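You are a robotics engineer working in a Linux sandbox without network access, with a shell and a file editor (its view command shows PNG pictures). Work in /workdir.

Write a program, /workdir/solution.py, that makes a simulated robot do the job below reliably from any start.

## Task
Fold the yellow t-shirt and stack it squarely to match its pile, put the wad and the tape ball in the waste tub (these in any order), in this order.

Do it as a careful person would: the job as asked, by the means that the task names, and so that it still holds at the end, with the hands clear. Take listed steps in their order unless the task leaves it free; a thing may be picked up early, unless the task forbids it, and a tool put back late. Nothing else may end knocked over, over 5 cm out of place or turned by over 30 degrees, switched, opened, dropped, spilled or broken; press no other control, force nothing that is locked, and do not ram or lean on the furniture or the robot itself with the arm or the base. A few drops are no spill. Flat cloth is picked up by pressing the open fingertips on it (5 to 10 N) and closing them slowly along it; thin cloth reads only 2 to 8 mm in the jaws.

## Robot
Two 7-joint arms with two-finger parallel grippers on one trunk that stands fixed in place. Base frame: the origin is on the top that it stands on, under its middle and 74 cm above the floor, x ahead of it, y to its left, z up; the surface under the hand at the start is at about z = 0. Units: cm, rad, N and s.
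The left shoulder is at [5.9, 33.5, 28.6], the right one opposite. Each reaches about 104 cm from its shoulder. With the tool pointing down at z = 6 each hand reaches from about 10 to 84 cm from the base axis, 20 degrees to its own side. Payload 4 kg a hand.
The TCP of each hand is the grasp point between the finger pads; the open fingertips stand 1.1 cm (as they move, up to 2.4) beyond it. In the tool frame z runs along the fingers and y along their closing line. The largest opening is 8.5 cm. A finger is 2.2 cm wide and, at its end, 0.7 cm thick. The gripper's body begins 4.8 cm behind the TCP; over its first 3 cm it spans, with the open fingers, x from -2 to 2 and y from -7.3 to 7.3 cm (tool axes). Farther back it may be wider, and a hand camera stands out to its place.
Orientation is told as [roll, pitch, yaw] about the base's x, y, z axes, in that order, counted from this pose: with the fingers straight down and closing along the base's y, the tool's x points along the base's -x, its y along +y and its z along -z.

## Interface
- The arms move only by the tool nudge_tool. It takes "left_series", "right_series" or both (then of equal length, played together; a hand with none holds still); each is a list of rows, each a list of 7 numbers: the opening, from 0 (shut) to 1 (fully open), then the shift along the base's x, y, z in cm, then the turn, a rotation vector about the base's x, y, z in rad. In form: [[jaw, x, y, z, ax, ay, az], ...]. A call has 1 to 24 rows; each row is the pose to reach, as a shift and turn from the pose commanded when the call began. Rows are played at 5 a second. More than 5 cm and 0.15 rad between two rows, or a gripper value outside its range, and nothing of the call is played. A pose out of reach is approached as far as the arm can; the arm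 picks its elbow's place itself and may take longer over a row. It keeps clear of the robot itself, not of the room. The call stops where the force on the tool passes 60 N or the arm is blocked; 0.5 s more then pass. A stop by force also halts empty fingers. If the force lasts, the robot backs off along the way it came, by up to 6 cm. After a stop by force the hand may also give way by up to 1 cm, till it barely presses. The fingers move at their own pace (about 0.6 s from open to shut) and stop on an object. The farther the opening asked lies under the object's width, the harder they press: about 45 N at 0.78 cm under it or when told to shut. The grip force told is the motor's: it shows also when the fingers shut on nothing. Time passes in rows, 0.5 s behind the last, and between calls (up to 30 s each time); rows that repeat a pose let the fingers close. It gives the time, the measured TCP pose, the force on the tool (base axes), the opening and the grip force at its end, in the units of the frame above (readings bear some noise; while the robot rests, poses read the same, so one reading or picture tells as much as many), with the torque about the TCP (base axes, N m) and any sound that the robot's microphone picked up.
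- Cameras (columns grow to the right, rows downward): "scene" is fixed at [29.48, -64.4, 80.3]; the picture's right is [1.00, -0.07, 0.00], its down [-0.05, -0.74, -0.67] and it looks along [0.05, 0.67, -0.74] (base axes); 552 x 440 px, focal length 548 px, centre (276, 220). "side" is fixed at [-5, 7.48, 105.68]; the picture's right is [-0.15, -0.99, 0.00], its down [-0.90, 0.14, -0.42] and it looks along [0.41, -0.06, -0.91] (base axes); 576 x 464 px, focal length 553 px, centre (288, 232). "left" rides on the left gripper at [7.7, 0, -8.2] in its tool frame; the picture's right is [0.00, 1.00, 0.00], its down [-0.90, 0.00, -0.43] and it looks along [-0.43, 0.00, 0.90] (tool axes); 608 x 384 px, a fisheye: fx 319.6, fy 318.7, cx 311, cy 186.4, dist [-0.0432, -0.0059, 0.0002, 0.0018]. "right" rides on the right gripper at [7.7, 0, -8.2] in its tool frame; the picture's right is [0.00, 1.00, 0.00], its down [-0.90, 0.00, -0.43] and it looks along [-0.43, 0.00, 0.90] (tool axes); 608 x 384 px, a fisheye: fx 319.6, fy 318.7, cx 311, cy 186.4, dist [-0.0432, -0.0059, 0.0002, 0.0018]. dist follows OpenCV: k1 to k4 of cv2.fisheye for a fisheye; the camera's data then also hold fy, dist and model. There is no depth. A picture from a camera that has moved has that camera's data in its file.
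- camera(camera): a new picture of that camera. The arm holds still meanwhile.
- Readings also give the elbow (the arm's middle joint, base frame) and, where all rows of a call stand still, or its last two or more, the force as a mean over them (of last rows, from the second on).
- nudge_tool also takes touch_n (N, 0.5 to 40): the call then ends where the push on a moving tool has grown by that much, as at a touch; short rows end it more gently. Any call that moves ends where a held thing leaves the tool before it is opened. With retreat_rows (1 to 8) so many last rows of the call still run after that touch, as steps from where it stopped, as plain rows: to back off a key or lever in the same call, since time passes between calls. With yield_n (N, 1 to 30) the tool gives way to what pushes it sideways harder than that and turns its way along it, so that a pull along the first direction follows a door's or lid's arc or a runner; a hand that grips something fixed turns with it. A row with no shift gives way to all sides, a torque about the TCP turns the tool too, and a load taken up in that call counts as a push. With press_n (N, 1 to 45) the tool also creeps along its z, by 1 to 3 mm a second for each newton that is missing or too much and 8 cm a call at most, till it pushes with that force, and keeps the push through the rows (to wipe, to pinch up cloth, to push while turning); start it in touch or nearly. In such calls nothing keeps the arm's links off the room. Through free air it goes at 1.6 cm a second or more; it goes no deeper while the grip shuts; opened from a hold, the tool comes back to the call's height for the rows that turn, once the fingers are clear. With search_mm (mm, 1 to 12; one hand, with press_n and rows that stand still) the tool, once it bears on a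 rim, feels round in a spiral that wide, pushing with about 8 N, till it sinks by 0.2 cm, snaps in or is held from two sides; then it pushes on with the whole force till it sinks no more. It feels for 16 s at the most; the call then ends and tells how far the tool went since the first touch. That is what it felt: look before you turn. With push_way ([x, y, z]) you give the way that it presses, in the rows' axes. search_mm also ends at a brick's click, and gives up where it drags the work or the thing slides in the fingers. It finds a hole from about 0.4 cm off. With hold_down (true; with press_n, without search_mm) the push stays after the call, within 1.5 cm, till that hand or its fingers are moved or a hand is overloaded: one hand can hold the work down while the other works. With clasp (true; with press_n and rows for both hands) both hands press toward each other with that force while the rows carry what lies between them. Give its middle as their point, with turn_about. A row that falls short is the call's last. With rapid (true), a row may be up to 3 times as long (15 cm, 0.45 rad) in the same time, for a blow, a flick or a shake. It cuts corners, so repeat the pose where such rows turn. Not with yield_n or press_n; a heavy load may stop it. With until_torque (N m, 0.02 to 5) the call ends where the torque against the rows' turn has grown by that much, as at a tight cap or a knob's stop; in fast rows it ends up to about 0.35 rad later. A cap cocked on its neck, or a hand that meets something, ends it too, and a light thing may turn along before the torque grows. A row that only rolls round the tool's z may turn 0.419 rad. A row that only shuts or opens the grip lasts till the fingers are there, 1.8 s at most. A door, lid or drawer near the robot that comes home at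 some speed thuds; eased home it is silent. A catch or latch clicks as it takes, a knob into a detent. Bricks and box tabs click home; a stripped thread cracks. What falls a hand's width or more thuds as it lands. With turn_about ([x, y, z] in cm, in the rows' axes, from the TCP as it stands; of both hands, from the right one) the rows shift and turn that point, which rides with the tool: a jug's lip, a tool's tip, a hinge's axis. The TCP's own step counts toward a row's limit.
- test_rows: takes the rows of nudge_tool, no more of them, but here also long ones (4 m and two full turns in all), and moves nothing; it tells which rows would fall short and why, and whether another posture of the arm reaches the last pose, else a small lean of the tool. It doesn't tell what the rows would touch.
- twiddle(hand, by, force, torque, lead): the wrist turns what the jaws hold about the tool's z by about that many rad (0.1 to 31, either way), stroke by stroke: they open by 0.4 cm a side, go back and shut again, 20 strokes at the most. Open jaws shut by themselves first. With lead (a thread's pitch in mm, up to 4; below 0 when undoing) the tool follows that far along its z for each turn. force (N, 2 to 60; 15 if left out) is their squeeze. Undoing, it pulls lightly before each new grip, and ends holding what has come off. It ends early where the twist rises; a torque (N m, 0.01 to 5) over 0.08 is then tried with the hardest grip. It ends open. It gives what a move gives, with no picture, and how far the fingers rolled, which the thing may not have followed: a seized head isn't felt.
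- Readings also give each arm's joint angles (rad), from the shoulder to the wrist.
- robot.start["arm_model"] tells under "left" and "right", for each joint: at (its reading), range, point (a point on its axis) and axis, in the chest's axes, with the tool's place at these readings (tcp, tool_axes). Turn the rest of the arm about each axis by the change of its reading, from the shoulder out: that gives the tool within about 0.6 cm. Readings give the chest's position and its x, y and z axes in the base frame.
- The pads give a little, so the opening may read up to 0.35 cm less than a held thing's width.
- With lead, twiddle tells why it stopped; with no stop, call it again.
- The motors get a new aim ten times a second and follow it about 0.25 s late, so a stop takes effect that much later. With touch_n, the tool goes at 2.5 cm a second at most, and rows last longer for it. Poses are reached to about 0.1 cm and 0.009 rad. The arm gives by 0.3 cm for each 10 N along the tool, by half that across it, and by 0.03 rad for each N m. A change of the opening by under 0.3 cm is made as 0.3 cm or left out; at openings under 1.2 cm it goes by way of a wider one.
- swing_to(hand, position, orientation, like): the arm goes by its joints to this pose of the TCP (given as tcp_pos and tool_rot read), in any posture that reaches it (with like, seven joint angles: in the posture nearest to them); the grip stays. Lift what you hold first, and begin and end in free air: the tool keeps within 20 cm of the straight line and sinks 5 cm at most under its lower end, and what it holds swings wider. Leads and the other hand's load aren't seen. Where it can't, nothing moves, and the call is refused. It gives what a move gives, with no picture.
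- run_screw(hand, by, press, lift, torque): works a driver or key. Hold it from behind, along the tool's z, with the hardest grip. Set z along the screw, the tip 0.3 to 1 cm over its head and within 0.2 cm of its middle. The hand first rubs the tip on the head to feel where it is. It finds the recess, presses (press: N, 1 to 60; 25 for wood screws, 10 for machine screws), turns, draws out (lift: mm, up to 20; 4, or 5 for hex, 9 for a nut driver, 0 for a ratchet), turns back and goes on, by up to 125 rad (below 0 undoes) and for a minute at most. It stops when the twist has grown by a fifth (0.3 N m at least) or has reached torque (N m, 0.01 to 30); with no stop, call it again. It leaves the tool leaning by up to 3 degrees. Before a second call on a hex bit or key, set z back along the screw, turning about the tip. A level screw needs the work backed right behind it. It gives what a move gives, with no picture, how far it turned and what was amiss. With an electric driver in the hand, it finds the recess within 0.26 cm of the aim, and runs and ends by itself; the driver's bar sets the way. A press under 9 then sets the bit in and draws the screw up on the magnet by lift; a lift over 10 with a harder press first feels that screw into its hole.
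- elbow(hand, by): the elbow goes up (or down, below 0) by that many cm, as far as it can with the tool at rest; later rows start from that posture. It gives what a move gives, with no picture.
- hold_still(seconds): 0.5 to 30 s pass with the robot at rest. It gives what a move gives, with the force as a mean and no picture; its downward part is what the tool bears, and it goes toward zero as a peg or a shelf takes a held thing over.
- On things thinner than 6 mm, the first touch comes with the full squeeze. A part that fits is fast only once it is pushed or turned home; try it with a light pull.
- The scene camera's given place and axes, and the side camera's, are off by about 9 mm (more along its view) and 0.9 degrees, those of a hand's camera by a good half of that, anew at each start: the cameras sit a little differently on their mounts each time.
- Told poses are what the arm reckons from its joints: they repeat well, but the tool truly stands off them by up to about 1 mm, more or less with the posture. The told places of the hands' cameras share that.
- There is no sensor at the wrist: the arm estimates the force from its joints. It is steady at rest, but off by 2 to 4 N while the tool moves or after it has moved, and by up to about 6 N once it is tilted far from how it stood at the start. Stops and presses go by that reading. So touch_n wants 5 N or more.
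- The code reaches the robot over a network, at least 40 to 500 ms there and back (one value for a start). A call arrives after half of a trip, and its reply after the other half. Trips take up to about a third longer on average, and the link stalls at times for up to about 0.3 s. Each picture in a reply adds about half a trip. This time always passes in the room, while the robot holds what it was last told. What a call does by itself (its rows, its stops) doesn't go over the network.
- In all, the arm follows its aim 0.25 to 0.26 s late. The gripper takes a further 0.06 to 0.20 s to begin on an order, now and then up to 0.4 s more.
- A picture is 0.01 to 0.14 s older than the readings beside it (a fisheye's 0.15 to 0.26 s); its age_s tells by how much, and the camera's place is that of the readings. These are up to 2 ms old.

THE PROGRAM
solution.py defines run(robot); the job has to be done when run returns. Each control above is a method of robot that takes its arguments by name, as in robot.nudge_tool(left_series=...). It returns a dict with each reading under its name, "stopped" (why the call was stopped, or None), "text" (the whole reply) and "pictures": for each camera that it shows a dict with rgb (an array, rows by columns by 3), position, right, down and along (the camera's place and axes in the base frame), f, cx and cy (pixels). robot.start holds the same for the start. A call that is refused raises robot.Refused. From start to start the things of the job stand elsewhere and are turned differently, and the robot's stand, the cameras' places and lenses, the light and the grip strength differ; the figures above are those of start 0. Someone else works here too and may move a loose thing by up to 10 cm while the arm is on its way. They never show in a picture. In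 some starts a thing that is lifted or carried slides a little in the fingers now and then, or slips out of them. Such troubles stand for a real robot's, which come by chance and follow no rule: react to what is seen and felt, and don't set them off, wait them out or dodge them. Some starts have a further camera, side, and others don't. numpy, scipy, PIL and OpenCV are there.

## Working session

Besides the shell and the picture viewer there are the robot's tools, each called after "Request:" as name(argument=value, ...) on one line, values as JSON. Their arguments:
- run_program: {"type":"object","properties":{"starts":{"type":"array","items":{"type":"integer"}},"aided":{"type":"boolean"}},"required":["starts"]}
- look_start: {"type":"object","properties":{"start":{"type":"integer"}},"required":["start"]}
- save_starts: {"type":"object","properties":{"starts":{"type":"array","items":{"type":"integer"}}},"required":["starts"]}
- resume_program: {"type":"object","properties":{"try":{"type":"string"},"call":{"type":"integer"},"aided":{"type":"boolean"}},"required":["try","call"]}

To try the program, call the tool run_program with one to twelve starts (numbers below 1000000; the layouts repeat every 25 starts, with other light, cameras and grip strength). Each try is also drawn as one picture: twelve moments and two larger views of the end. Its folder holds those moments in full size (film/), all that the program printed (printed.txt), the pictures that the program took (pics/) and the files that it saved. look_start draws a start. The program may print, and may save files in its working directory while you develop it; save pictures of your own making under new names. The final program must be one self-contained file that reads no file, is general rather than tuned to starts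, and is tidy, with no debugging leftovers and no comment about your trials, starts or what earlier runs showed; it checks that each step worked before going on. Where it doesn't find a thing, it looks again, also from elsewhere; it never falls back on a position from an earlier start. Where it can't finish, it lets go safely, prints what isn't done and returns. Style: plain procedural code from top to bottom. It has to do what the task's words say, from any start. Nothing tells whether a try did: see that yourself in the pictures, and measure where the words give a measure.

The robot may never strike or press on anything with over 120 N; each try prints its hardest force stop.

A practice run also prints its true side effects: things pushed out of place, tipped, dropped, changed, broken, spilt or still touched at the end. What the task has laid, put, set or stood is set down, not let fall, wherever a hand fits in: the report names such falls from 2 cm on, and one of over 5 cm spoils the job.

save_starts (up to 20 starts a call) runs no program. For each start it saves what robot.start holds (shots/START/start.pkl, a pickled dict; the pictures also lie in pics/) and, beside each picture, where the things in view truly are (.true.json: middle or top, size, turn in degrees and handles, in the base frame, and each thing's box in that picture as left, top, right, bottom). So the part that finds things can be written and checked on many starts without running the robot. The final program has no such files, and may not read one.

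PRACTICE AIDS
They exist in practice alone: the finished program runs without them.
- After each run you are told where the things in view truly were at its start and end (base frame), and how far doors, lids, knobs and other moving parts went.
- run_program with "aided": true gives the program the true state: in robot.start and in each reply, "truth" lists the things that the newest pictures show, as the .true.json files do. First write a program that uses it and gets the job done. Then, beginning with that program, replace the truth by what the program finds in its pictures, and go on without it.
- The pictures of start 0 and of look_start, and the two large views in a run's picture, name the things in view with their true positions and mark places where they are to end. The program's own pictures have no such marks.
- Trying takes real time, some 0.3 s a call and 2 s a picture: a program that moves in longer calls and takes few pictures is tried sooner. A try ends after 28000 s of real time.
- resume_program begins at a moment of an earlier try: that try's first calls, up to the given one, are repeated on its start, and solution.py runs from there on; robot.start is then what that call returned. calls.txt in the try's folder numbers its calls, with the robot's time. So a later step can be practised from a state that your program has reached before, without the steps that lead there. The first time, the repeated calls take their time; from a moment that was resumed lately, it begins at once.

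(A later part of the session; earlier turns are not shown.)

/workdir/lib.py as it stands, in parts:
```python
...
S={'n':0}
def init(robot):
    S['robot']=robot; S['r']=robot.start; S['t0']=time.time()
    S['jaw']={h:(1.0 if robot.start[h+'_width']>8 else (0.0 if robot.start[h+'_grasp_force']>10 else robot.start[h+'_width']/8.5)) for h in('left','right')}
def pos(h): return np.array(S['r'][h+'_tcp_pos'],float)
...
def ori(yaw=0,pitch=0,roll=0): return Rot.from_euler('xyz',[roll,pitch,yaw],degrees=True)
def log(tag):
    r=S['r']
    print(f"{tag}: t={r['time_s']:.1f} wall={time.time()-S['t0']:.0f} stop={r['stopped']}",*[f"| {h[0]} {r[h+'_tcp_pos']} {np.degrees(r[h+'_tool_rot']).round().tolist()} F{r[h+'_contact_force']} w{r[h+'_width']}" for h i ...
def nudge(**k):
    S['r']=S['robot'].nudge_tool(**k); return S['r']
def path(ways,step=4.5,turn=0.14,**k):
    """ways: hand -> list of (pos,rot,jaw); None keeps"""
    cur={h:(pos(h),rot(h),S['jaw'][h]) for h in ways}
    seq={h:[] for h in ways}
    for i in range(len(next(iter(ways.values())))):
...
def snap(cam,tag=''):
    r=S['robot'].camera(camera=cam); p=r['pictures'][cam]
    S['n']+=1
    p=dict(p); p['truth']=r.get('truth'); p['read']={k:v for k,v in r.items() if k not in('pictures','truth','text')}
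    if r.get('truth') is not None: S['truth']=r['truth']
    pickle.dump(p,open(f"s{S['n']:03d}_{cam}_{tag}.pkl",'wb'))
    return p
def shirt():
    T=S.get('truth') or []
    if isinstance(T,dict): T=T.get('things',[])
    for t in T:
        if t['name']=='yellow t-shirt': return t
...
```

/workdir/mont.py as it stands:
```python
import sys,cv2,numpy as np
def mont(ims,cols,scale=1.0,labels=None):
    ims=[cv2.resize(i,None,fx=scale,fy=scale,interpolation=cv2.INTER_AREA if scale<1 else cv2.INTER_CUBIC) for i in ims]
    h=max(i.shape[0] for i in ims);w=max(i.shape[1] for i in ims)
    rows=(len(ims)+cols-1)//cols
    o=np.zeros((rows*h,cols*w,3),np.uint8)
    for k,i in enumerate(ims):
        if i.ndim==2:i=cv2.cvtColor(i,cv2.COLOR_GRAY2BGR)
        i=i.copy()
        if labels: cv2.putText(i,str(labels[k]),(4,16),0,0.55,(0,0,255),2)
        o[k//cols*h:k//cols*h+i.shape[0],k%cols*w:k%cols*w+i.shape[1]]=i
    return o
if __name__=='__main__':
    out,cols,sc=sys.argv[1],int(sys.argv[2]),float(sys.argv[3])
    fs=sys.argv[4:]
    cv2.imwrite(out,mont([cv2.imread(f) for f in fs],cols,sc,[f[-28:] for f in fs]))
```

```bash
cd /workdir; ls
```

```text
__pycache__
lib.py
mont.py
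pics
runs
shots
solution.py
start0
tr.py
v
```

```bash
cd /workdir; find runs -type f | head -60; cut -c1-400 runs/003_start3/printed.txt; cat runs/003_start3/calls.txt | cut -c1-200; python3 mont.py v/a.png 2 1.5 runs/003_start3/pics/*right.png
```

```text
runs/003_start3/film/01_0s.png
runs/003_start3/film/09_11s.png
runs/003_start3/film/11_11s.png
runs/003_start3/film/10_11s.png
runs/003_start3/film/07_7s.png
runs/003_start3/film/08_7s.png
runs/003_start3/film/02_0s.png
runs/003_start3/film/00_0s.png
runs/003_start3/film/04_7s.png
runs/003_start3/film/06_7s.png
runs/003_start3/film/03_7s.png
runs/003_start3/film/05_7s.png
runs/003_start3/calls.txt
runs/003_start3/solution.py
runs/003_start3/s004_right_.pkl
runs/003_start3/s002_right_.pkl
runs/003_start3/s001_right_.pkl
runs/003_start3/printed.txt
runs/003_start3/s003_right_.pkl
runs/003_start3/pics/004_right.png
runs/003_start3/pics/004_right.json
runs/003_start3/pics/000_scene.png
runs/003_start3/pics/007_right.json
runs/003_start3/pics/000_left.json
runs/003_start3/pics/000_left.png
runs/003_start3/pics/000_scene.json
runs/003_start3/pics/009_right.json
runs/003_start3/pics/000_right.png
runs/003_start3/pics/002_right.png
runs/003_start3/pics/009_right.png
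runs/003_start3/pics/002_right.json
runs/003_start3/pics/007_right.png
runs/003_start3/pics/000_side.json
runs/003_start3/pics/000_right.json
runs/003_start3/pics/000_side.png
runs/003_start3/film.png
/workdir/runs/003_start3 ['.link', 'solution.py', 'printed.txt', 'pics']
[{'name': 'yellow t-shirt', 'centre': [43.6, -28.7, 3.2], 'corners': [[50.4, -39.5, 0.9], [54.2, -31.3, 0.2], [34.8, -20.2, 0.3], [32.8, -25.5, 0.4]], 'top_z': 11.1, 'own_corners': [[35.9, -30.6, 0.1], [42.9, -28.5, 0.1], [50.2, -37.6, 0.1], [36.8, -22.2, 0.1]], 'lies_open': 0.2, 'neck': [52.3, -29.5, 0.5]}, {'name': 'wad', 'centre': [47.8, 14.3, 1.8], 'size': [4.3, 4.2, 3.6], 'yaw': 6.0, 'tilt': 
up: t=2.9 wall=3 stop=None | l [46.38, 28.26, 32.6] [0.0, 0.0, -0.0] F[0.0, -0.1, 0.0] w8.51 | r [45.91, -23.97, 42.47] [-0.0, 17.0, -0.0] F[0.2, 1.2, -0.2] w8.51
time_s: 2.9
left_tcp_pos: [46.38, 28.26, 32.6]
left_tool_rot: [0.0, 0.0, -0.002]
left_contact_force: [0.0, -0.1, 0.0]
left_torque: [0.01, 0.01, 0.0]
left_width: 8.51
left_grasp_force: 0.0
left_joint angles: [-0.628, 0.429, -1.115, 1.501, 0.387, 1.45, 2.646]
left_elbow: [19.22, 43.69, 67.09]
right_tcp_pos: [45.91, -23.97, 42.47]
right_tool_rot: [-0.002, 0.297, -0.002]
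right_contact_force: [0.2, 1.2, -0.2]
right_torque: [-0.21, -0.05, -0.06]
right_width: 8.51
right_grasp_force: 0.1
right_joint angles: [0.093, 0.475, -0.176, 0.913, 0.005, 2.049, 2.88]
right_elbow: [25.12, -31.8, 66.1]
right hand out of reach, approached as far as the arm can: row 5 (row 5: joint 6 at its end (1 is at the shoulder); short by 4.1 cm and 0.07 rad)
right joints allow a turn about the tool's z of: [5.934, -0.175]
chest position: [0.01, 0.01, 28.56]
chest axes: [[1.0, 0.0, 0.0], [0.0, 1.0, 0.0], [0.0, 0.0, 1.0]] dict_keys(['stopped', 'text', 'time_s', 'left_tcp_pos', 'left_tool_rot', 'left_contact_force', 'left_torque', 'left_width', 'left_grasp_force', 'left_joint angles', 'left_elbow', 'right_tcp_pos', 'right_tool_rot', 'right_contact_force', 'right_torque', 'right_width', 'right_grasp_force', 'right_joint angles', 'right_elbow', 'right han
snap: t=2.9 wall=4 stop=None | l [46.38, 28.26, 32.6] [0.0, 0.0, -0.0] F[0.0, -0.1, 0.0] w8.51 | r [45.91, -23.97, 42.47] [-0.0, 17.0, -0.0] F[0.2, 1.2, -0.2] w8.51
low: t=4.8 wall=5 stop=None | l [46.38, 28.26, 32.61] [0.0, -0.0, -0.0] F[-0.1, -0.2, -0.2] w8.51 | r [46.92, -28.74, 17.22] [0.0, 26.0, 0.0] F[0.3, 1.3, 0.3] w8.51
snap: t=4.8 wall=7 stop=None | l [46.38, 28.26, 32.61] [0.0, -0.0, -0.0] F[-0.1, -0.2, -0.2] w8.51 | r [46.92, -28.74, 17.22] [0.0, 26.0, 0.0] F[0.3, 1.3, 0.3] w8.51
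low: t=7.2 wall=10 stop=None | l [46.38, 28.25, 32.6] [0.0, 0.0, -0.0] F[-0.1, -0.4, -0.2] w8.51 | r [39.78, -35.38, 17.69] [0.0, -5.0, 60.0] F[1.7, 0.6, 1.1] w8.51
snap: t=7.2 wall=11 stop=None | l [46.38, 28.25, 32.6] [0.0, 0.0, -0.0] F[-0.1, -0.4, -0.2] w8.51 | r [39.78, -35.38, 17.69] [0.0, -5.0, 60.0] F[1.7, 0.6, 1.1] w8.51
low: t=10.9 wall=14 stop=None | l [46.38, 28.26, 32.6] [0.0, 0.0, -0.0] F[0.0, -0.3, -0.2] w8.51 | r [39.77, -22.0, 17.56] [-0.0, -4.0, -60.0] F[-0.4, 1.2, 0.1] w8.51
snap: t=10.9 wall=16 stop=None | l [46.38, 28.26, 32.6] [0.0, 0.0, -0.0] F[0.0, -0.3, -0.2] w8.51 | r [39.77, -22.0, 17.56] [-0.0, -4.0, -60.0] F[-0.4, 1.2, 0.1] w8.51
{'stopped': None, 'text': 'right hand would fall short: row 1, 2 (row 1: joint 6 at its end (1 is at the shoulder); short by 24.4 cm and 0.0 rad; no clear posture reaches the last pose from here)', 'right hand would fall short': 'row 1, 2 (row 1: joint 6 at its end (1 is at the shoulder); short by 24.4 cm and 0.0 rad; no clear posture reaches the last pose from here)', 'truth': [{'name': 'yellow t
1 2.9 s nudge_tool
2 3.0 s camera
3 4.8 s nudge_tool
4 4.8 s camera
5 7.2 s nudge_tool
6 7.3 s camera
7 10.9 s nudge_tool
8 11.0 s camera
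9 11.1 s test_rows
```

View /workdir/v/a.png

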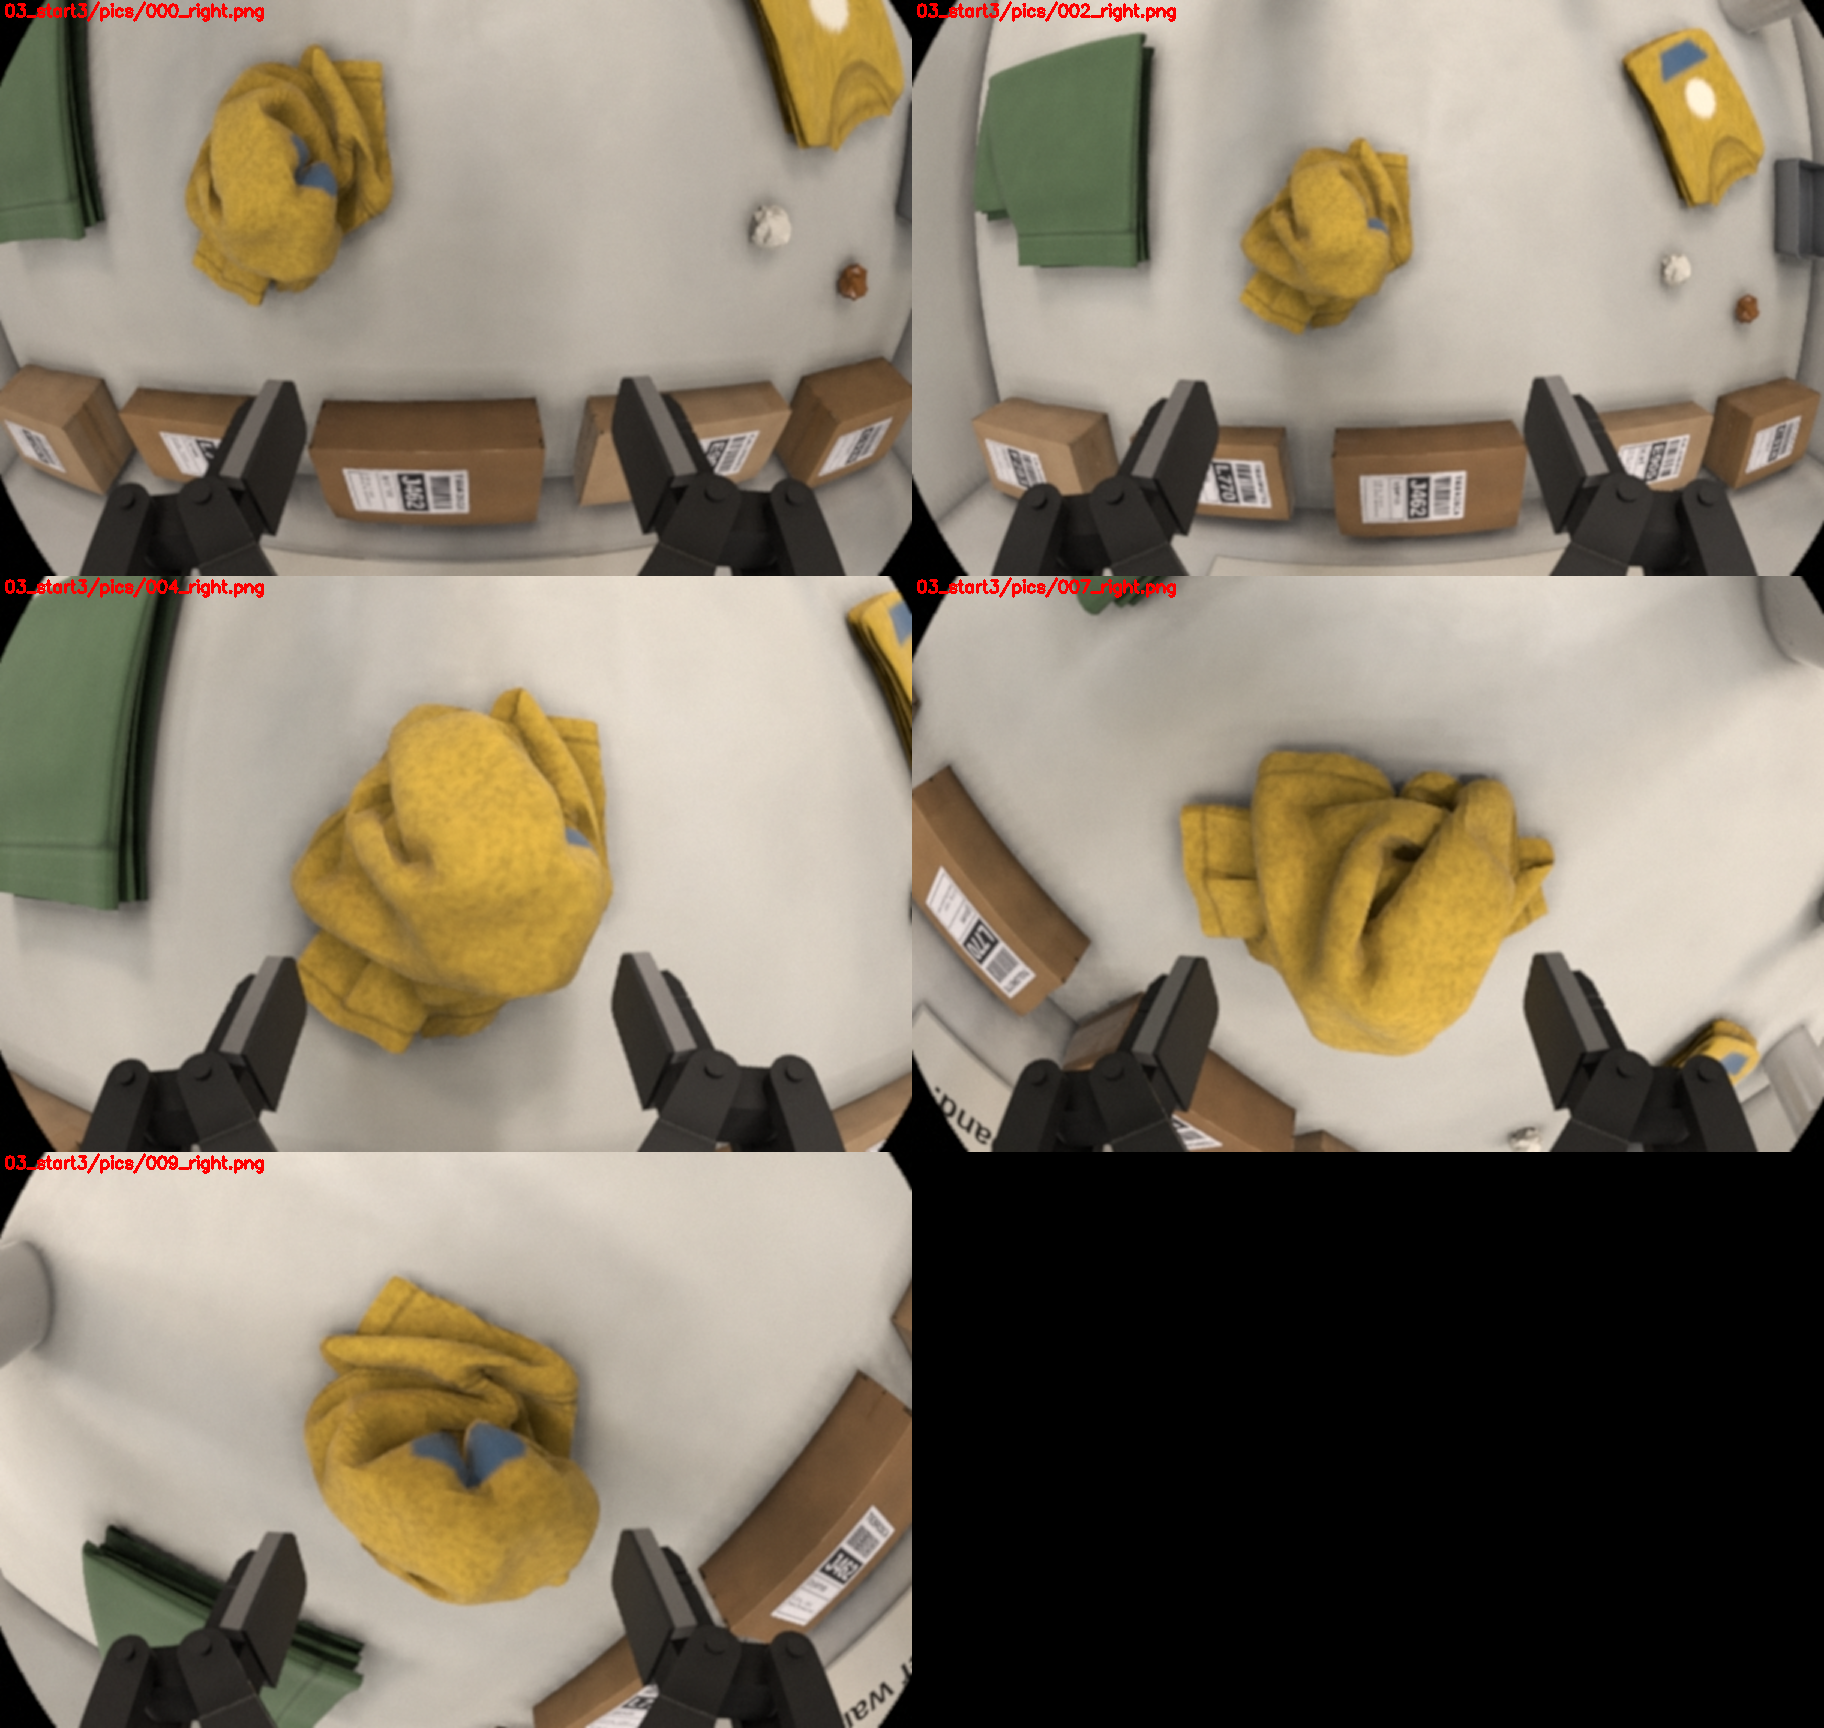

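```bash
cd /workdir && cat >> lib.py <<'E'
def pinch(hs,jaw,force=7):
    rows=[[jaw,0,0,0,0,0,0]]*5+[[jaw*(1-i/6),0,0,0,0,0,0] for i in range(1,7)]+[[0]*7]*2
    nudge(**{h+'_series':rows for h in hs},press_n=force)
    for h in hs:S['jaw'][h]=0
    log('pinch')
def tr(tag=''):
    t=shirt()
    if t: print('   TRUE',tag,t['own_corners'],'neck',t['neck'],'open',t['lies_open'],'top',t['top_z'],'c',t['centre'])
E
cat > solution.py <<'E'
import sys,os
sys.path.insert(0,'/workdir')
from lib import *
def run(robot):
    init(robot)
    a=np.array([50.6,-36.2,0]);b=np.array([35.3,-21.8,0])
    ra=ori(-110);rb=ori(-90)
    path({'right':[(a+[0,0,25],ori(-20),0.35)]});log('a')
    path({'left':[(b+[0,0,25],ori(-90),0.35)]});log('a')
    path({'right':[(a+[0,0,3.2],None,None)],'left':[(b+[0,0,3.2],None,None)]},step=3);log('down')
    snap('right');snap('left')
    pinch(['right'],0.35);print(S['r']['text'])
    pinch(['left'],0.35)
    snap('right');snap('left');snap('scene');tr()
    path({'right':[([48,-40,20],None,None)],'left':[([38,-15,20],None,None)]},step=2.5);log('up');snap('scene');tr()
    path({'right':[([43,-45,45],None,None)],'left':[([43,-5,45],None,None)]},step=2.5);log('up');snap('scene');snap('side');tr()
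    path({'right':[([43,-49,48],None,None)],'left':[([43,-1,48],None,None)]},step=2.5);log('up');snap('scene');snap('side');tr()
E
```

```text
(no output)
```

Request:
run_program(starts=[3], aided=true)

```text
start 3: the program ran to its end; ended at 33 s after 18 calls; force stops 0; side effects: returned tee is still touched; picture: runs/004_start3/film.png
truly, at the start (base frame, cm): yellow t-shirt middle [43.6, -28.7, 3.2], its own corners (two of the hem, then the upper outer ends) [[35.9, -30.6, 0.1], [42.9, -28.5, 0.1], [50.2, -37.6, 0.1], [36.8, -22.2, 0.1]], the middle of its top edge [52.3, -29.5, 0.5], 20% lying open; wad middle [47.8, 14.3, 1.8], turned 6.0 degrees; waste tub top [38.0, 42.7, 0.4], turned -90.0 degrees; tape ball middle [53.4, 29.9, 1.7], turned 92.0 degrees; waste tub middle [38.0, 42.7, 3.0], turned -90.0 degrees; folded yellow t-shirt middle [27.2, 19.1, 3.1], turned -60.0 degrees; returned parcel middle [72.6, -18.0, 3.8], turned -89.0 degrees; folded yellow t-shirt middle [26.8, 18.9, 1.0], turned -62.0 degrees; returned parcel middle [72.6, 37.0, 5.0], turned -88.0 degrees; returned parcel middle [72.6, 10.0, 3.0], turned -91.0 degrees
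truly, at the end (base frame, cm): yellow t-shirt middle [41.3, -28.9, 18.4], its own corners (two of the hem, then the upper outer ends) [[37.1, -21.1, 0.2], [42.1, -42.6, 5.3], [45.2, -43.4, 31.3], [39.0, -9.8, 26.9]], the middle of its top edge [49.5, -30.1, 18.1], 26% lying open; wad middle [47.8, 14.3, 1.8], turned 6.0 degrees; tape ball middle [53.4, 29.9, 1.7], turned 92.0 degrees; green shorts middle [30.0, -64.2, 4.0], its own corners (two of the hem, then the upper outer ends) [[35.7, -82.6, 3.3], [37.3, -80.8, 4.2], [45.3, -69.5, 3.3], [45.3, -70.5, 4.3]], the middle of its top edge [46.1, -51.5, 4.9], 33% lying open; folded green shorts middle [32.4, -66.9, 2.4], turned -89.0 degrees; returned parcel middle [72.6, -45.0, 2.8], turned -88.0 degrees; folded green shorts middle [30.4, -67.2, 0.8], turned -91.0 degrees; folded yellow t-shirt middle [27.2, 19.1, 3.1], turned -60.0 degrees; returned parcel middle [72.6, -18.0, 3.8], turned -89.0 degrees; folded yellow t-shirt middle [26.8, 18.9, 1.0], turned -62.0 degrees
, 1.0, 0.2] w2.99
down: t=8.4 wall=9 stop=None | l [35.35, -21.8, 3.15] [0.0, -0.0, -88.0] F[0.0, -0.8, 0.4] w2.97 | r [50.56, -36.2, 3.19] [0.0, -0.0, -20.0] F[1.6, 0.0, 1.0] w2.99
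pinch: t=17.4 wall=72 stop=None | l [35.35, -21.84, 3.22] [0.0, -0.0, -88.0] F[0.0, -0.9, 0.4] w2.97 | r [50.65, -36.17, 2.69] [0.0, -1.0, -20.0] F[1.1, 1.6, 7.0] w0.64
time_s: 17.4
left_tcp_pos: [35.35, -21.84, 3.22]
left_tool_rot: [0.002, -0.004, -1.536]
left_contact_force: [0.0, -0.9, 0.4]
left_mean force: [0.08, -0.85, 0.36]
left_torque: [0.05, -0.21, 0.18]
left_width: 2.97
left_grasp_force: 0.0
left_joint angles: [0.632, 1.506, -1.593, 1.103, 1.525, 1.618, 2.941]
left_elbow: [40.49, 9.2, 31.98]
right_tcp_pos: [50.65, -36.17, 2.69]
right_tool_rot: [0.0, -0.009, -0.351]
right_contact_force: [1.1, 1.6, 7.0]
right_mean force: [0.99, 1.54, 6.42]
right_torque: [-0.2, -0.04, -0.17]
right_width: 0.64
right_grasp_force: 7.3
right_joint angles: [-0.307, 0.759, -0.354, 1.848, 0.438, 0.604, 2.47]
right_elbow: [33.3, -42.31, 59.29]
right joints allow a turn about the tool's z of: [6.283, -1.222]
chest position: [0.01, 0.01, 28.56]
chest axes: [[1.0, 0.0, 0.0001], [0.0, 1.0, -0.0001], [-0.0001, 0.0001, 1.0]]
pinch: t=26.4 wall=138 stop=None | l [35.53, -21.91, 2.76] [0.0, -0.0, -88.0] F[1.5, 0.5, 7.1] w0.4 | r [50.65, -36.17, 2.69] [0.0, -1.0, -20.0] F[1.1, 1.6, 6.9] w0.59
   TRUE  [[35.9, -30.6, 0.1], [43.0, -28.8, 0.1], [50.6, -36.4, 0.0], [36.0, -22.3, 0.0]] neck [52.4, -29.6, 0.5] open 0.21 top 10.8 c [43.6, -29.2, 2.9]
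up: t=29.1 wall=159 stop=None | l [37.79, -14.93, 19.48] [0.0, -0.0, -88.0] F[0.4, -0.6, 0.2] w0.24 | r [47.94, -40.04, 19.62] [-0.0, 0.0, -20.0] F[0.3, 0.3, -0.5] w0.44
   TRUE  [[35.8, -30.5, 0.2], [43.4, -32.7, 0.4], [47.9, -40.1, 16.9], [37.0, -14.4, 15.4]] neck [51.1, -28.6, 2.1] open 0.26 top 18.5 c [41.9, -29.5, 7.5]
up: t=30.9 wall=172 stop=None | l [39.78, -10.66, 30.02] [1.0, -1.0, -88.0] F[-0.1, -1.3, 0.4] w0.24 | r [45.42, -42.52, 32.38] [0.0, 0.0, -20.0] F[-0.2, 0.0, -0.3] w0.44
   TRUE  [[36.7, -22.3, 0.2], [42.1, -41.4, 3.6], [45.4, -42.6, 29.6], [39.0, -10.3, 26.0]] neck [49.8, -29.9, 16.2] open 0.25 top 31.2 c [41.2, -28.6, 16.8]
up: t=32.3 wall=182 stop=None | l [39.8, -10.12, 30.94] [0.0, -1.0, -87.0] F[-0.1, -2.1, 0.3] w0.24 | r [45.22, -43.24, 34.11] [0.0, 0.0, -20.0] F[0.1, 1.3, -1.3] w0.44
   TRUE  [[37.1, -21.1, 0.2], [42.2, -42.6, 5.3], [45.2, -43.4, 31.3], [39.0, -9.8, 26.9]] neck [49.5, -30.1, 18.0] open 0.26 top 33.0 c [41.3, -28.9, 18.4]
```

```bash
cd /workdir; d=$(ls -d runs/*|tail -1); cut -c1-300 $d/printed.txt; python3 mont.py v/a.png 3 0.9 $(ls $d/pics/*.png | grep -v 000_)
```

```text
a: t=1.8 wall=2 stop=None | l [46.38, 28.25, 32.61] [0.0, 0.0, -0.0] F[-0.1, 0.1, 0.0] w8.51 | r [50.63, -36.22, 24.99] [0.0, 0.0, -20.0] F[-0.7, 1.1, -0.1] w2.99
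a: t=6.3 wall=5 stop=None | l [35.41, -20.62, 25.1] [0.0, -0.0, -88.0] F[1.0, -0.6, 0.7] w2.93 | r [50.64, -36.2, 25.0] [-0.0, 0.0, -20.0] F[-0.7, 1.0, 0.2] w2.99
down: t=8.4 wall=9 stop=None | l [35.35, -21.8, 3.15] [0.0, -0.0, -88.0] F[0.0, -0.8, 0.4] w2.97 | r [50.56, -36.2, 3.19] [0.0, -0.0, -20.0] F[1.6, 0.0, 1.0] w2.99
pinch: t=17.4 wall=72 stop=None | l [35.35, -21.84, 3.22] [0.0, -0.0, -88.0] F[0.0, -0.9, 0.4] w2.97 | r [50.65, -36.17, 2.69] [0.0, -1.0, -20.0] F[1.1, 1.6, 7.0] w0.64
time_s: 17.4
left_tcp_pos: [35.35, -21.84, 3.22]
left_tool_rot: [0.002, -0.004, -1.536]
left_contact_force: [0.0, -0.9, 0.4]
left_mean force: [0.08, -0.85, 0.36]
left_torque: [0.05, -0.21, 0.18]
left_width: 2.97
left_grasp_force: 0.0
left_joint angles: [0.632, 1.506, -1.593, 1.103, 1.525, 1.618, 2.941]
left_elbow: [40.49, 9.2, 31.98]
right_tcp_pos: [50.65, -36.17, 2.69]
right_tool_rot: [0.0, -0.009, -0.351]
right_contact_force: [1.1, 1.6, 7.0]
right_mean force: [0.99, 1.54, 6.42]
right_torque: [-0.2, -0.04, -0.17]
right_width: 0.64
right_grasp_force: 7.3
right_joint angles: [-0.307, 0.759, -0.354, 1.848, 0.438, 0.604, 2.47]
right_elbow: [33.3, -42.31, 59.29]
right joints allow a turn about the tool's z of: [6.283, -1.222]
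chest position: [0.01, 0.01, 28.56]
chest axes: [[1.0, 0.0, 0.0001], [0.0, 1.0, -0.0001], [-0.0001, 0.0001, 1.0]]
pinch: t=26.4 wall=138 stop=None | l [35.53, -21.91, 2.76] [0.0, -0.0, -88.0] F[1.5, 0.5, 7.1] w0.4 | r [50.65, -36.17, 2.69] [0.0, -1.0, -20.0] F[1.1, 1.6, 6.9] w0.59
   TRUE  [[35.9, -30.6, 0.1], [43.0, -28.8, 0.1], [50.6, -36.4, 0.0], [36.0, -22.3, 0.0]] neck [52.4, -29.6, 0.5] open 0.21 top 10.8 c [43.6, -29.2, 2.9]
up: t=29.1 wall=159 stop=None | l [37.79, -14.93, 19.48] [0.0, -0.0, -88.0] F[0.4, -0.6, 0.2] w0.24 | r [47.94, -40.04, 19.62] [-0.0, 0.0, -20.0] F[0.3, 0.3, -0.5] w0.44
   TRUE  [[35.8, -30.5, 0.2], [43.4, -32.7, 0.4], [47.9, -40.1, 16.9], [37.0, -14.4, 15.4]] neck [51.1, -28.6, 2.1] open 0.26 top 18.5 c [41.9, -29.5, 7.5]
up: t=30.9 wall=172 stop=None | l [39.78, -10.66, 30.02] [1.0, -1.0, -88.0] F[-0.1, -1.3, 0.4] w0.24 | r [45.42, -42.52, 32.38] [0.0, 0.0, -20.0] F[-0.2, 0.0, -0.3] w0.44
   TRUE  [[36.7, -22.3, 0.2], [42.1, -41.4, 3.6], [45.4, -42.6, 29.6], [39.0, -10.3, 26.0]] neck [49.8, -29.9, 16.2] open 0.25 top 31.2 c [41.2, -28.6, 16.8]
up: t=32.3 wall=182 stop=None | l [39.8, -10.12, 30.94] [0.0, -1.0, -87.0] F[-0.1, -2.1, 0.3] w0.24 | r [45.22, -43.24, 34.11] [0.0, 0.0, -20.0] F[0.1, 1.3, -1.3] w0.44
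   TRUE  [[37.1, -21.1, 0.2], [42.2, -42.6, 5.3], [45.2, -43.4, 31.3], [39.0, -9.8, 26.9]] neck [49.5, -30.1, 18.0] open 0.26 top 33.0 c [41.3, -28.9, 18.4]
```

View /workdir/v/a.png

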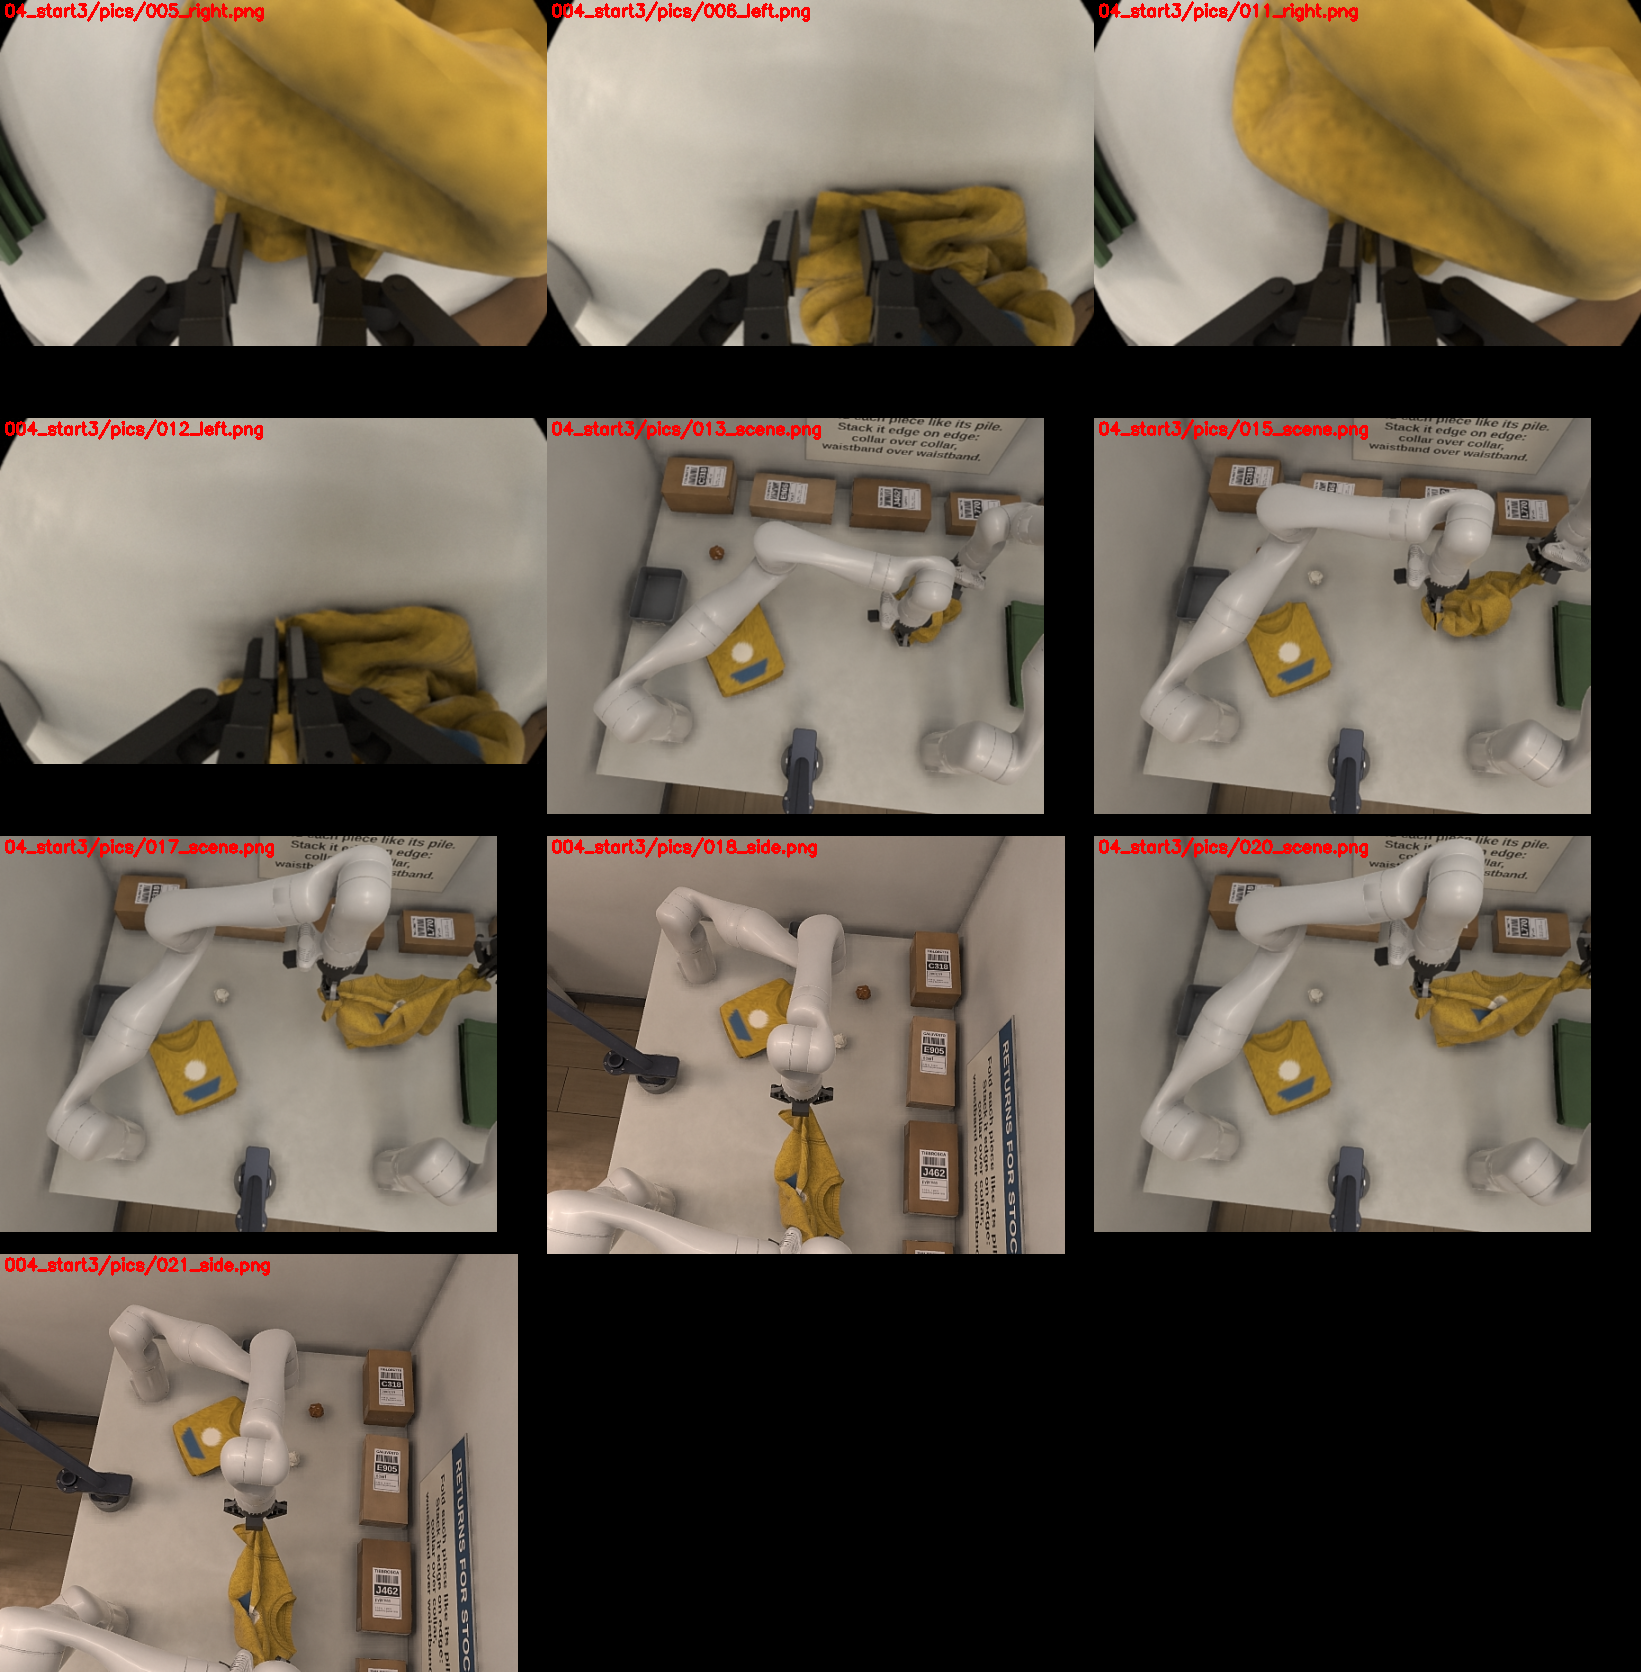

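```bash
cd /workdir && python3 - <<'E'
s=open('lib.py').read()
s=s.replace("""    S['r']=S['robot'].nudge_tool(**k); return S['r']""","""    S['r']=S['robot'].nudge_tool(**k)
    for l in S['r']['text'].split('\\n'):
        if not(l.startswith(('left_','right_','chest','time_s')) or 'joints allow' in l): print('   !',l[:260])
    return S['r']""")
open('lib.py','w').write(s)
E
cat runs/004_start3/calls.txt | tail -12
cat > solution.py <<'E'
import sys,os
sys.path.insert(0,'/workdir')
from lib import *
def run(robot):
    init(robot);S['jaw']={'left':0,'right':0}
    for i in range(4):
        path({'right':[([43,-48,48],None,None)],'left':[([43,-2,48],None,None)]},step=3);log('up');print(S['r']['left_grasp_force'],S['r']['right_grasp_force'])
        if pos('right')[2]>47:break
    snap('scene');snap('side');tr()
    path({'right':[([43,-50,48],ori(-90),None)],'left':[([43,2,48],None,None)]},step=2.5);log('up');snap('scene');snap('side');tr()
E
```

```text
7 26.4 s nudge_tool
8 26.5 s camera
9 26.6 s camera
10 26.7 s camera
11 29.1 s nudge_tool
12 29.1 s camera
13 30.9 s nudge_tool
14 31.2 s camera
15 31.3 s camera
16 32.3 s nudge_tool
17 32.4 s camera
18 32.5 s camera
```

Request:
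resume_program(try="004_start3", call=18, aided=true)

```text
start 3: the program ran to its end; ended at 37 s after 9 calls; force stops 0; side effects: returned tee is still touched; picture: runs/005_start3/film.png
truly, at the start (base frame, cm): yellow t-shirt middle [43.6, -28.7, 3.2], its own corners (two of the hem, then the upper outer ends) [[35.9, -30.6, 0.1], [42.9, -28.5, 0.1], [50.2, -37.6, 0.1], [36.8, -22.2, 0.1]], the middle of its top edge [52.3, -29.5, 0.5], 20% lying open; wad middle [47.8, 14.3, 1.8], turned 6.0 degrees; waste tub top [38.0, 42.7, 0.4], turned -90.0 degrees; tape ball middle [53.4, 29.9, 1.7], turned 92.0 degrees; waste tub middle [38.0, 42.7, 3.0], turned -90.0 degrees; folded yellow t-shirt middle [27.2, 19.1, 3.1], turned -60.0 degrees; returned parcel middle [72.6, -18.0, 3.8], turned -89.0 degrees; folded yellow t-shirt middle [26.8, 18.9, 1.0], turned -62.0 degrees; returned parcel middle [72.6, 37.0, 5.0], turned -88.0 degrees; returned parcel middle [72.6, 10.0, 3.0], turned -91.0 degrees
truly, at the end (base frame, cm): yellow t-shirt middle [41.3, -30.1, 25.6], its own corners (two of the hem, then the upper outer ends) [[40.0, -22.1, 3.4], [40.5, -45.1, 12.9], [44.0, -46.2, 39.0], [39.4, -7.6, 30.5]], the middle of its top edge [44.9, -30.4, 24.6], 21% lying open; wad middle [47.8, 14.3, 1.8], turned 6.0 degrees; waste tub top [38.0, 42.7, 0.4], turned -90.0 degrees; tape ball middle [53.4, 29.9, 1.7], turned 92.0 degrees; folded yellow t-shirt middle [27.2, 19.1, 3.1], turned -60.0 degrees; green shorts middle [30.0, -64.2, 4.0], its own corners (two of the hem, then the upper outer ends) [[35.7, -82.6, 3.3], [37.3, -80.8, 4.2], [45.3, -69.5, 3.3], [45.3, -70.5, 4.3]], the middle of its top edge [46.1, -51.5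, 4.9], 33% lying open
   ! left hand out of reach, approached as far as the arm can: row 1 (row 1: joint 6, 7 at its end (1 is at the shoulder); short by 1.9 cm and 0.0 rad)
up: t=33.3 wall=5 stop=None | l [39.85, -9.63, 31.71] [1.0, -1.0, -87.0] F[0.2, -1.2, -1.1] w0.24 | r [44.82, -43.92, 36.08] [0.0, 0.0, -20.0] F[0.5, 1.4, -0.1] w0.44
29.5 29.5
   ! left hand out of reach, approached as far as the arm can: row 1 (row 1: joint 6, 7 at its end (1 is at the shoulder); short by 1.8 cm and 0.0 rad)
up: t=34.1 wall=10 stop=None | l [39.81, -9.21, 32.4] [1.0, -1.0, -87.0] F[-0.1, -2.1, -0.8] w0.24 | r [44.58, -44.49, 37.75] [0.0, 0.0, -20.0] F[0.8, 0.5, 0.9] w0.44
30.0 30.1
   ! left hand out of reach, approached as far as the arm can: row 1 (row 1: joint 6, 7 at its end (1 is at the shoulder); short by 2.0 cm and 0.0 rad)
up: t=34.9 wall=15 stop=None | l [39.88, -8.82, 33.18] [0.0, -1.0, -87.0] F[-0.2, -1.9, -0.7] w0.24 | r [44.34, -45.1, 39.48] [0.0, 0.0, -20.0] F[-1.0, 0.8, -0.6] w0.44
29.9 29.7
   ! left hand out of reach, approached as far as the arm can: row 1 (row 1: joint 6, 7 at its end (1 is at the shoulder); short by 1.9 cm and 0.0 rad)
up: t=35.6 wall=19 stop=None | l [39.94, -8.28, 33.89] [1.0, -2.0, -86.0] F[-0.3, -0.5, 0.1] w0.24 | r [44.07, -45.53, 40.87] [0.0, 0.0, -20.0] F[-0.7, 1.6, -0.3] w0.44
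29.6 29.6
   TRUE  [[39.7, -22.1, 2.4], [40.1, -45.6, 12.0], [44.1, -45.6, 38.1], [39.3, -8.2, 29.8]] neck [45.3, -30.7, 23.5] open 0.21 top 39.8 c [41.2, -30.2, 24.5]
   ! left hand out of reach, approached as far as the arm can: row 1 (row 1: joint 6, 7 at its end (1 is at the shoulder); short by 1.1 cm and 0.0 rad)
up: t=36.6 wall=26 stop=None | l [39.96, -7.69, 34.59] [1.0, -2.0, -86.0] F[0.6, -2.2, -0.6] w0.24 | r [44.03, -46.07, 41.7] [0.0, 0.0, -28.0] F[1.3, 1.1, -0.3] w0.44
   TRUE  [[40.0, -22.1, 3.5], [40.5, -45.1, 12.9], [44.0, -46.2, 39.0], [39.4, -7.6, 30.5]] neck [44.9, -30.4, 24.6] open 0.21 top 40.6 c [41.3, -30.1, 25.6]
```

```bash
cd /workdir; d=$(ls -d runs/*|tail -1); cut -c1-300 $d/printed.txt|head -8; python3 mont.py v/a.png 2 0.9 $(ls $d/pics/*.png | tail -4)
```

```text
   ! left hand out of reach, approached as far as the arm can: row 1 (row 1: joint 6, 7 at its end (1 is at the shoulder); short by 1.9 cm and 0.0 rad)
up: t=33.3 wall=5 stop=None | l [39.85, -9.63, 31.71] [1.0, -1.0, -87.0] F[0.2, -1.2, -1.1] w0.24 | r [44.82, -43.92, 36.08] [0.0, 0.0, -20.0] F[0.5, 1.4, -0.1] w0.44
29.5 29.5
   ! left hand out of reach, approached as far as the arm can: row 1 (row 1: joint 6, 7 at its end (1 is at the shoulder); short by 1.8 cm and 0.0 rad)
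up: t=34.1 wall=10 stop=None | l [39.81, -9.21, 32.4] [1.0, -1.0, -87.0] F[-0.1, -2.1, -0.8] w0.24 | r [44.58, -44.49, 37.75] [0.0, 0.0, -20.0] F[0.8, 0.5, 0.9] w0.44
30.0 30.1
   ! left hand out of reach, approached as far as the arm can: row 1 (row 1: joint 6, 7 at its end (1 is at the shoulder); short by 2.0 cm and 0.0 rad)
up: t=34.9 wall=15 stop=None | l [39.88, -8.82, 33.18] [0.0, -1.0, -87.0] F[-0.2, -1.9, -0.7] w0.24 | r [44.34, -45.1, 39.48] [0.0, 0.0, -20.0] F[-1.0, 0.8, -0.6] w0.44
```

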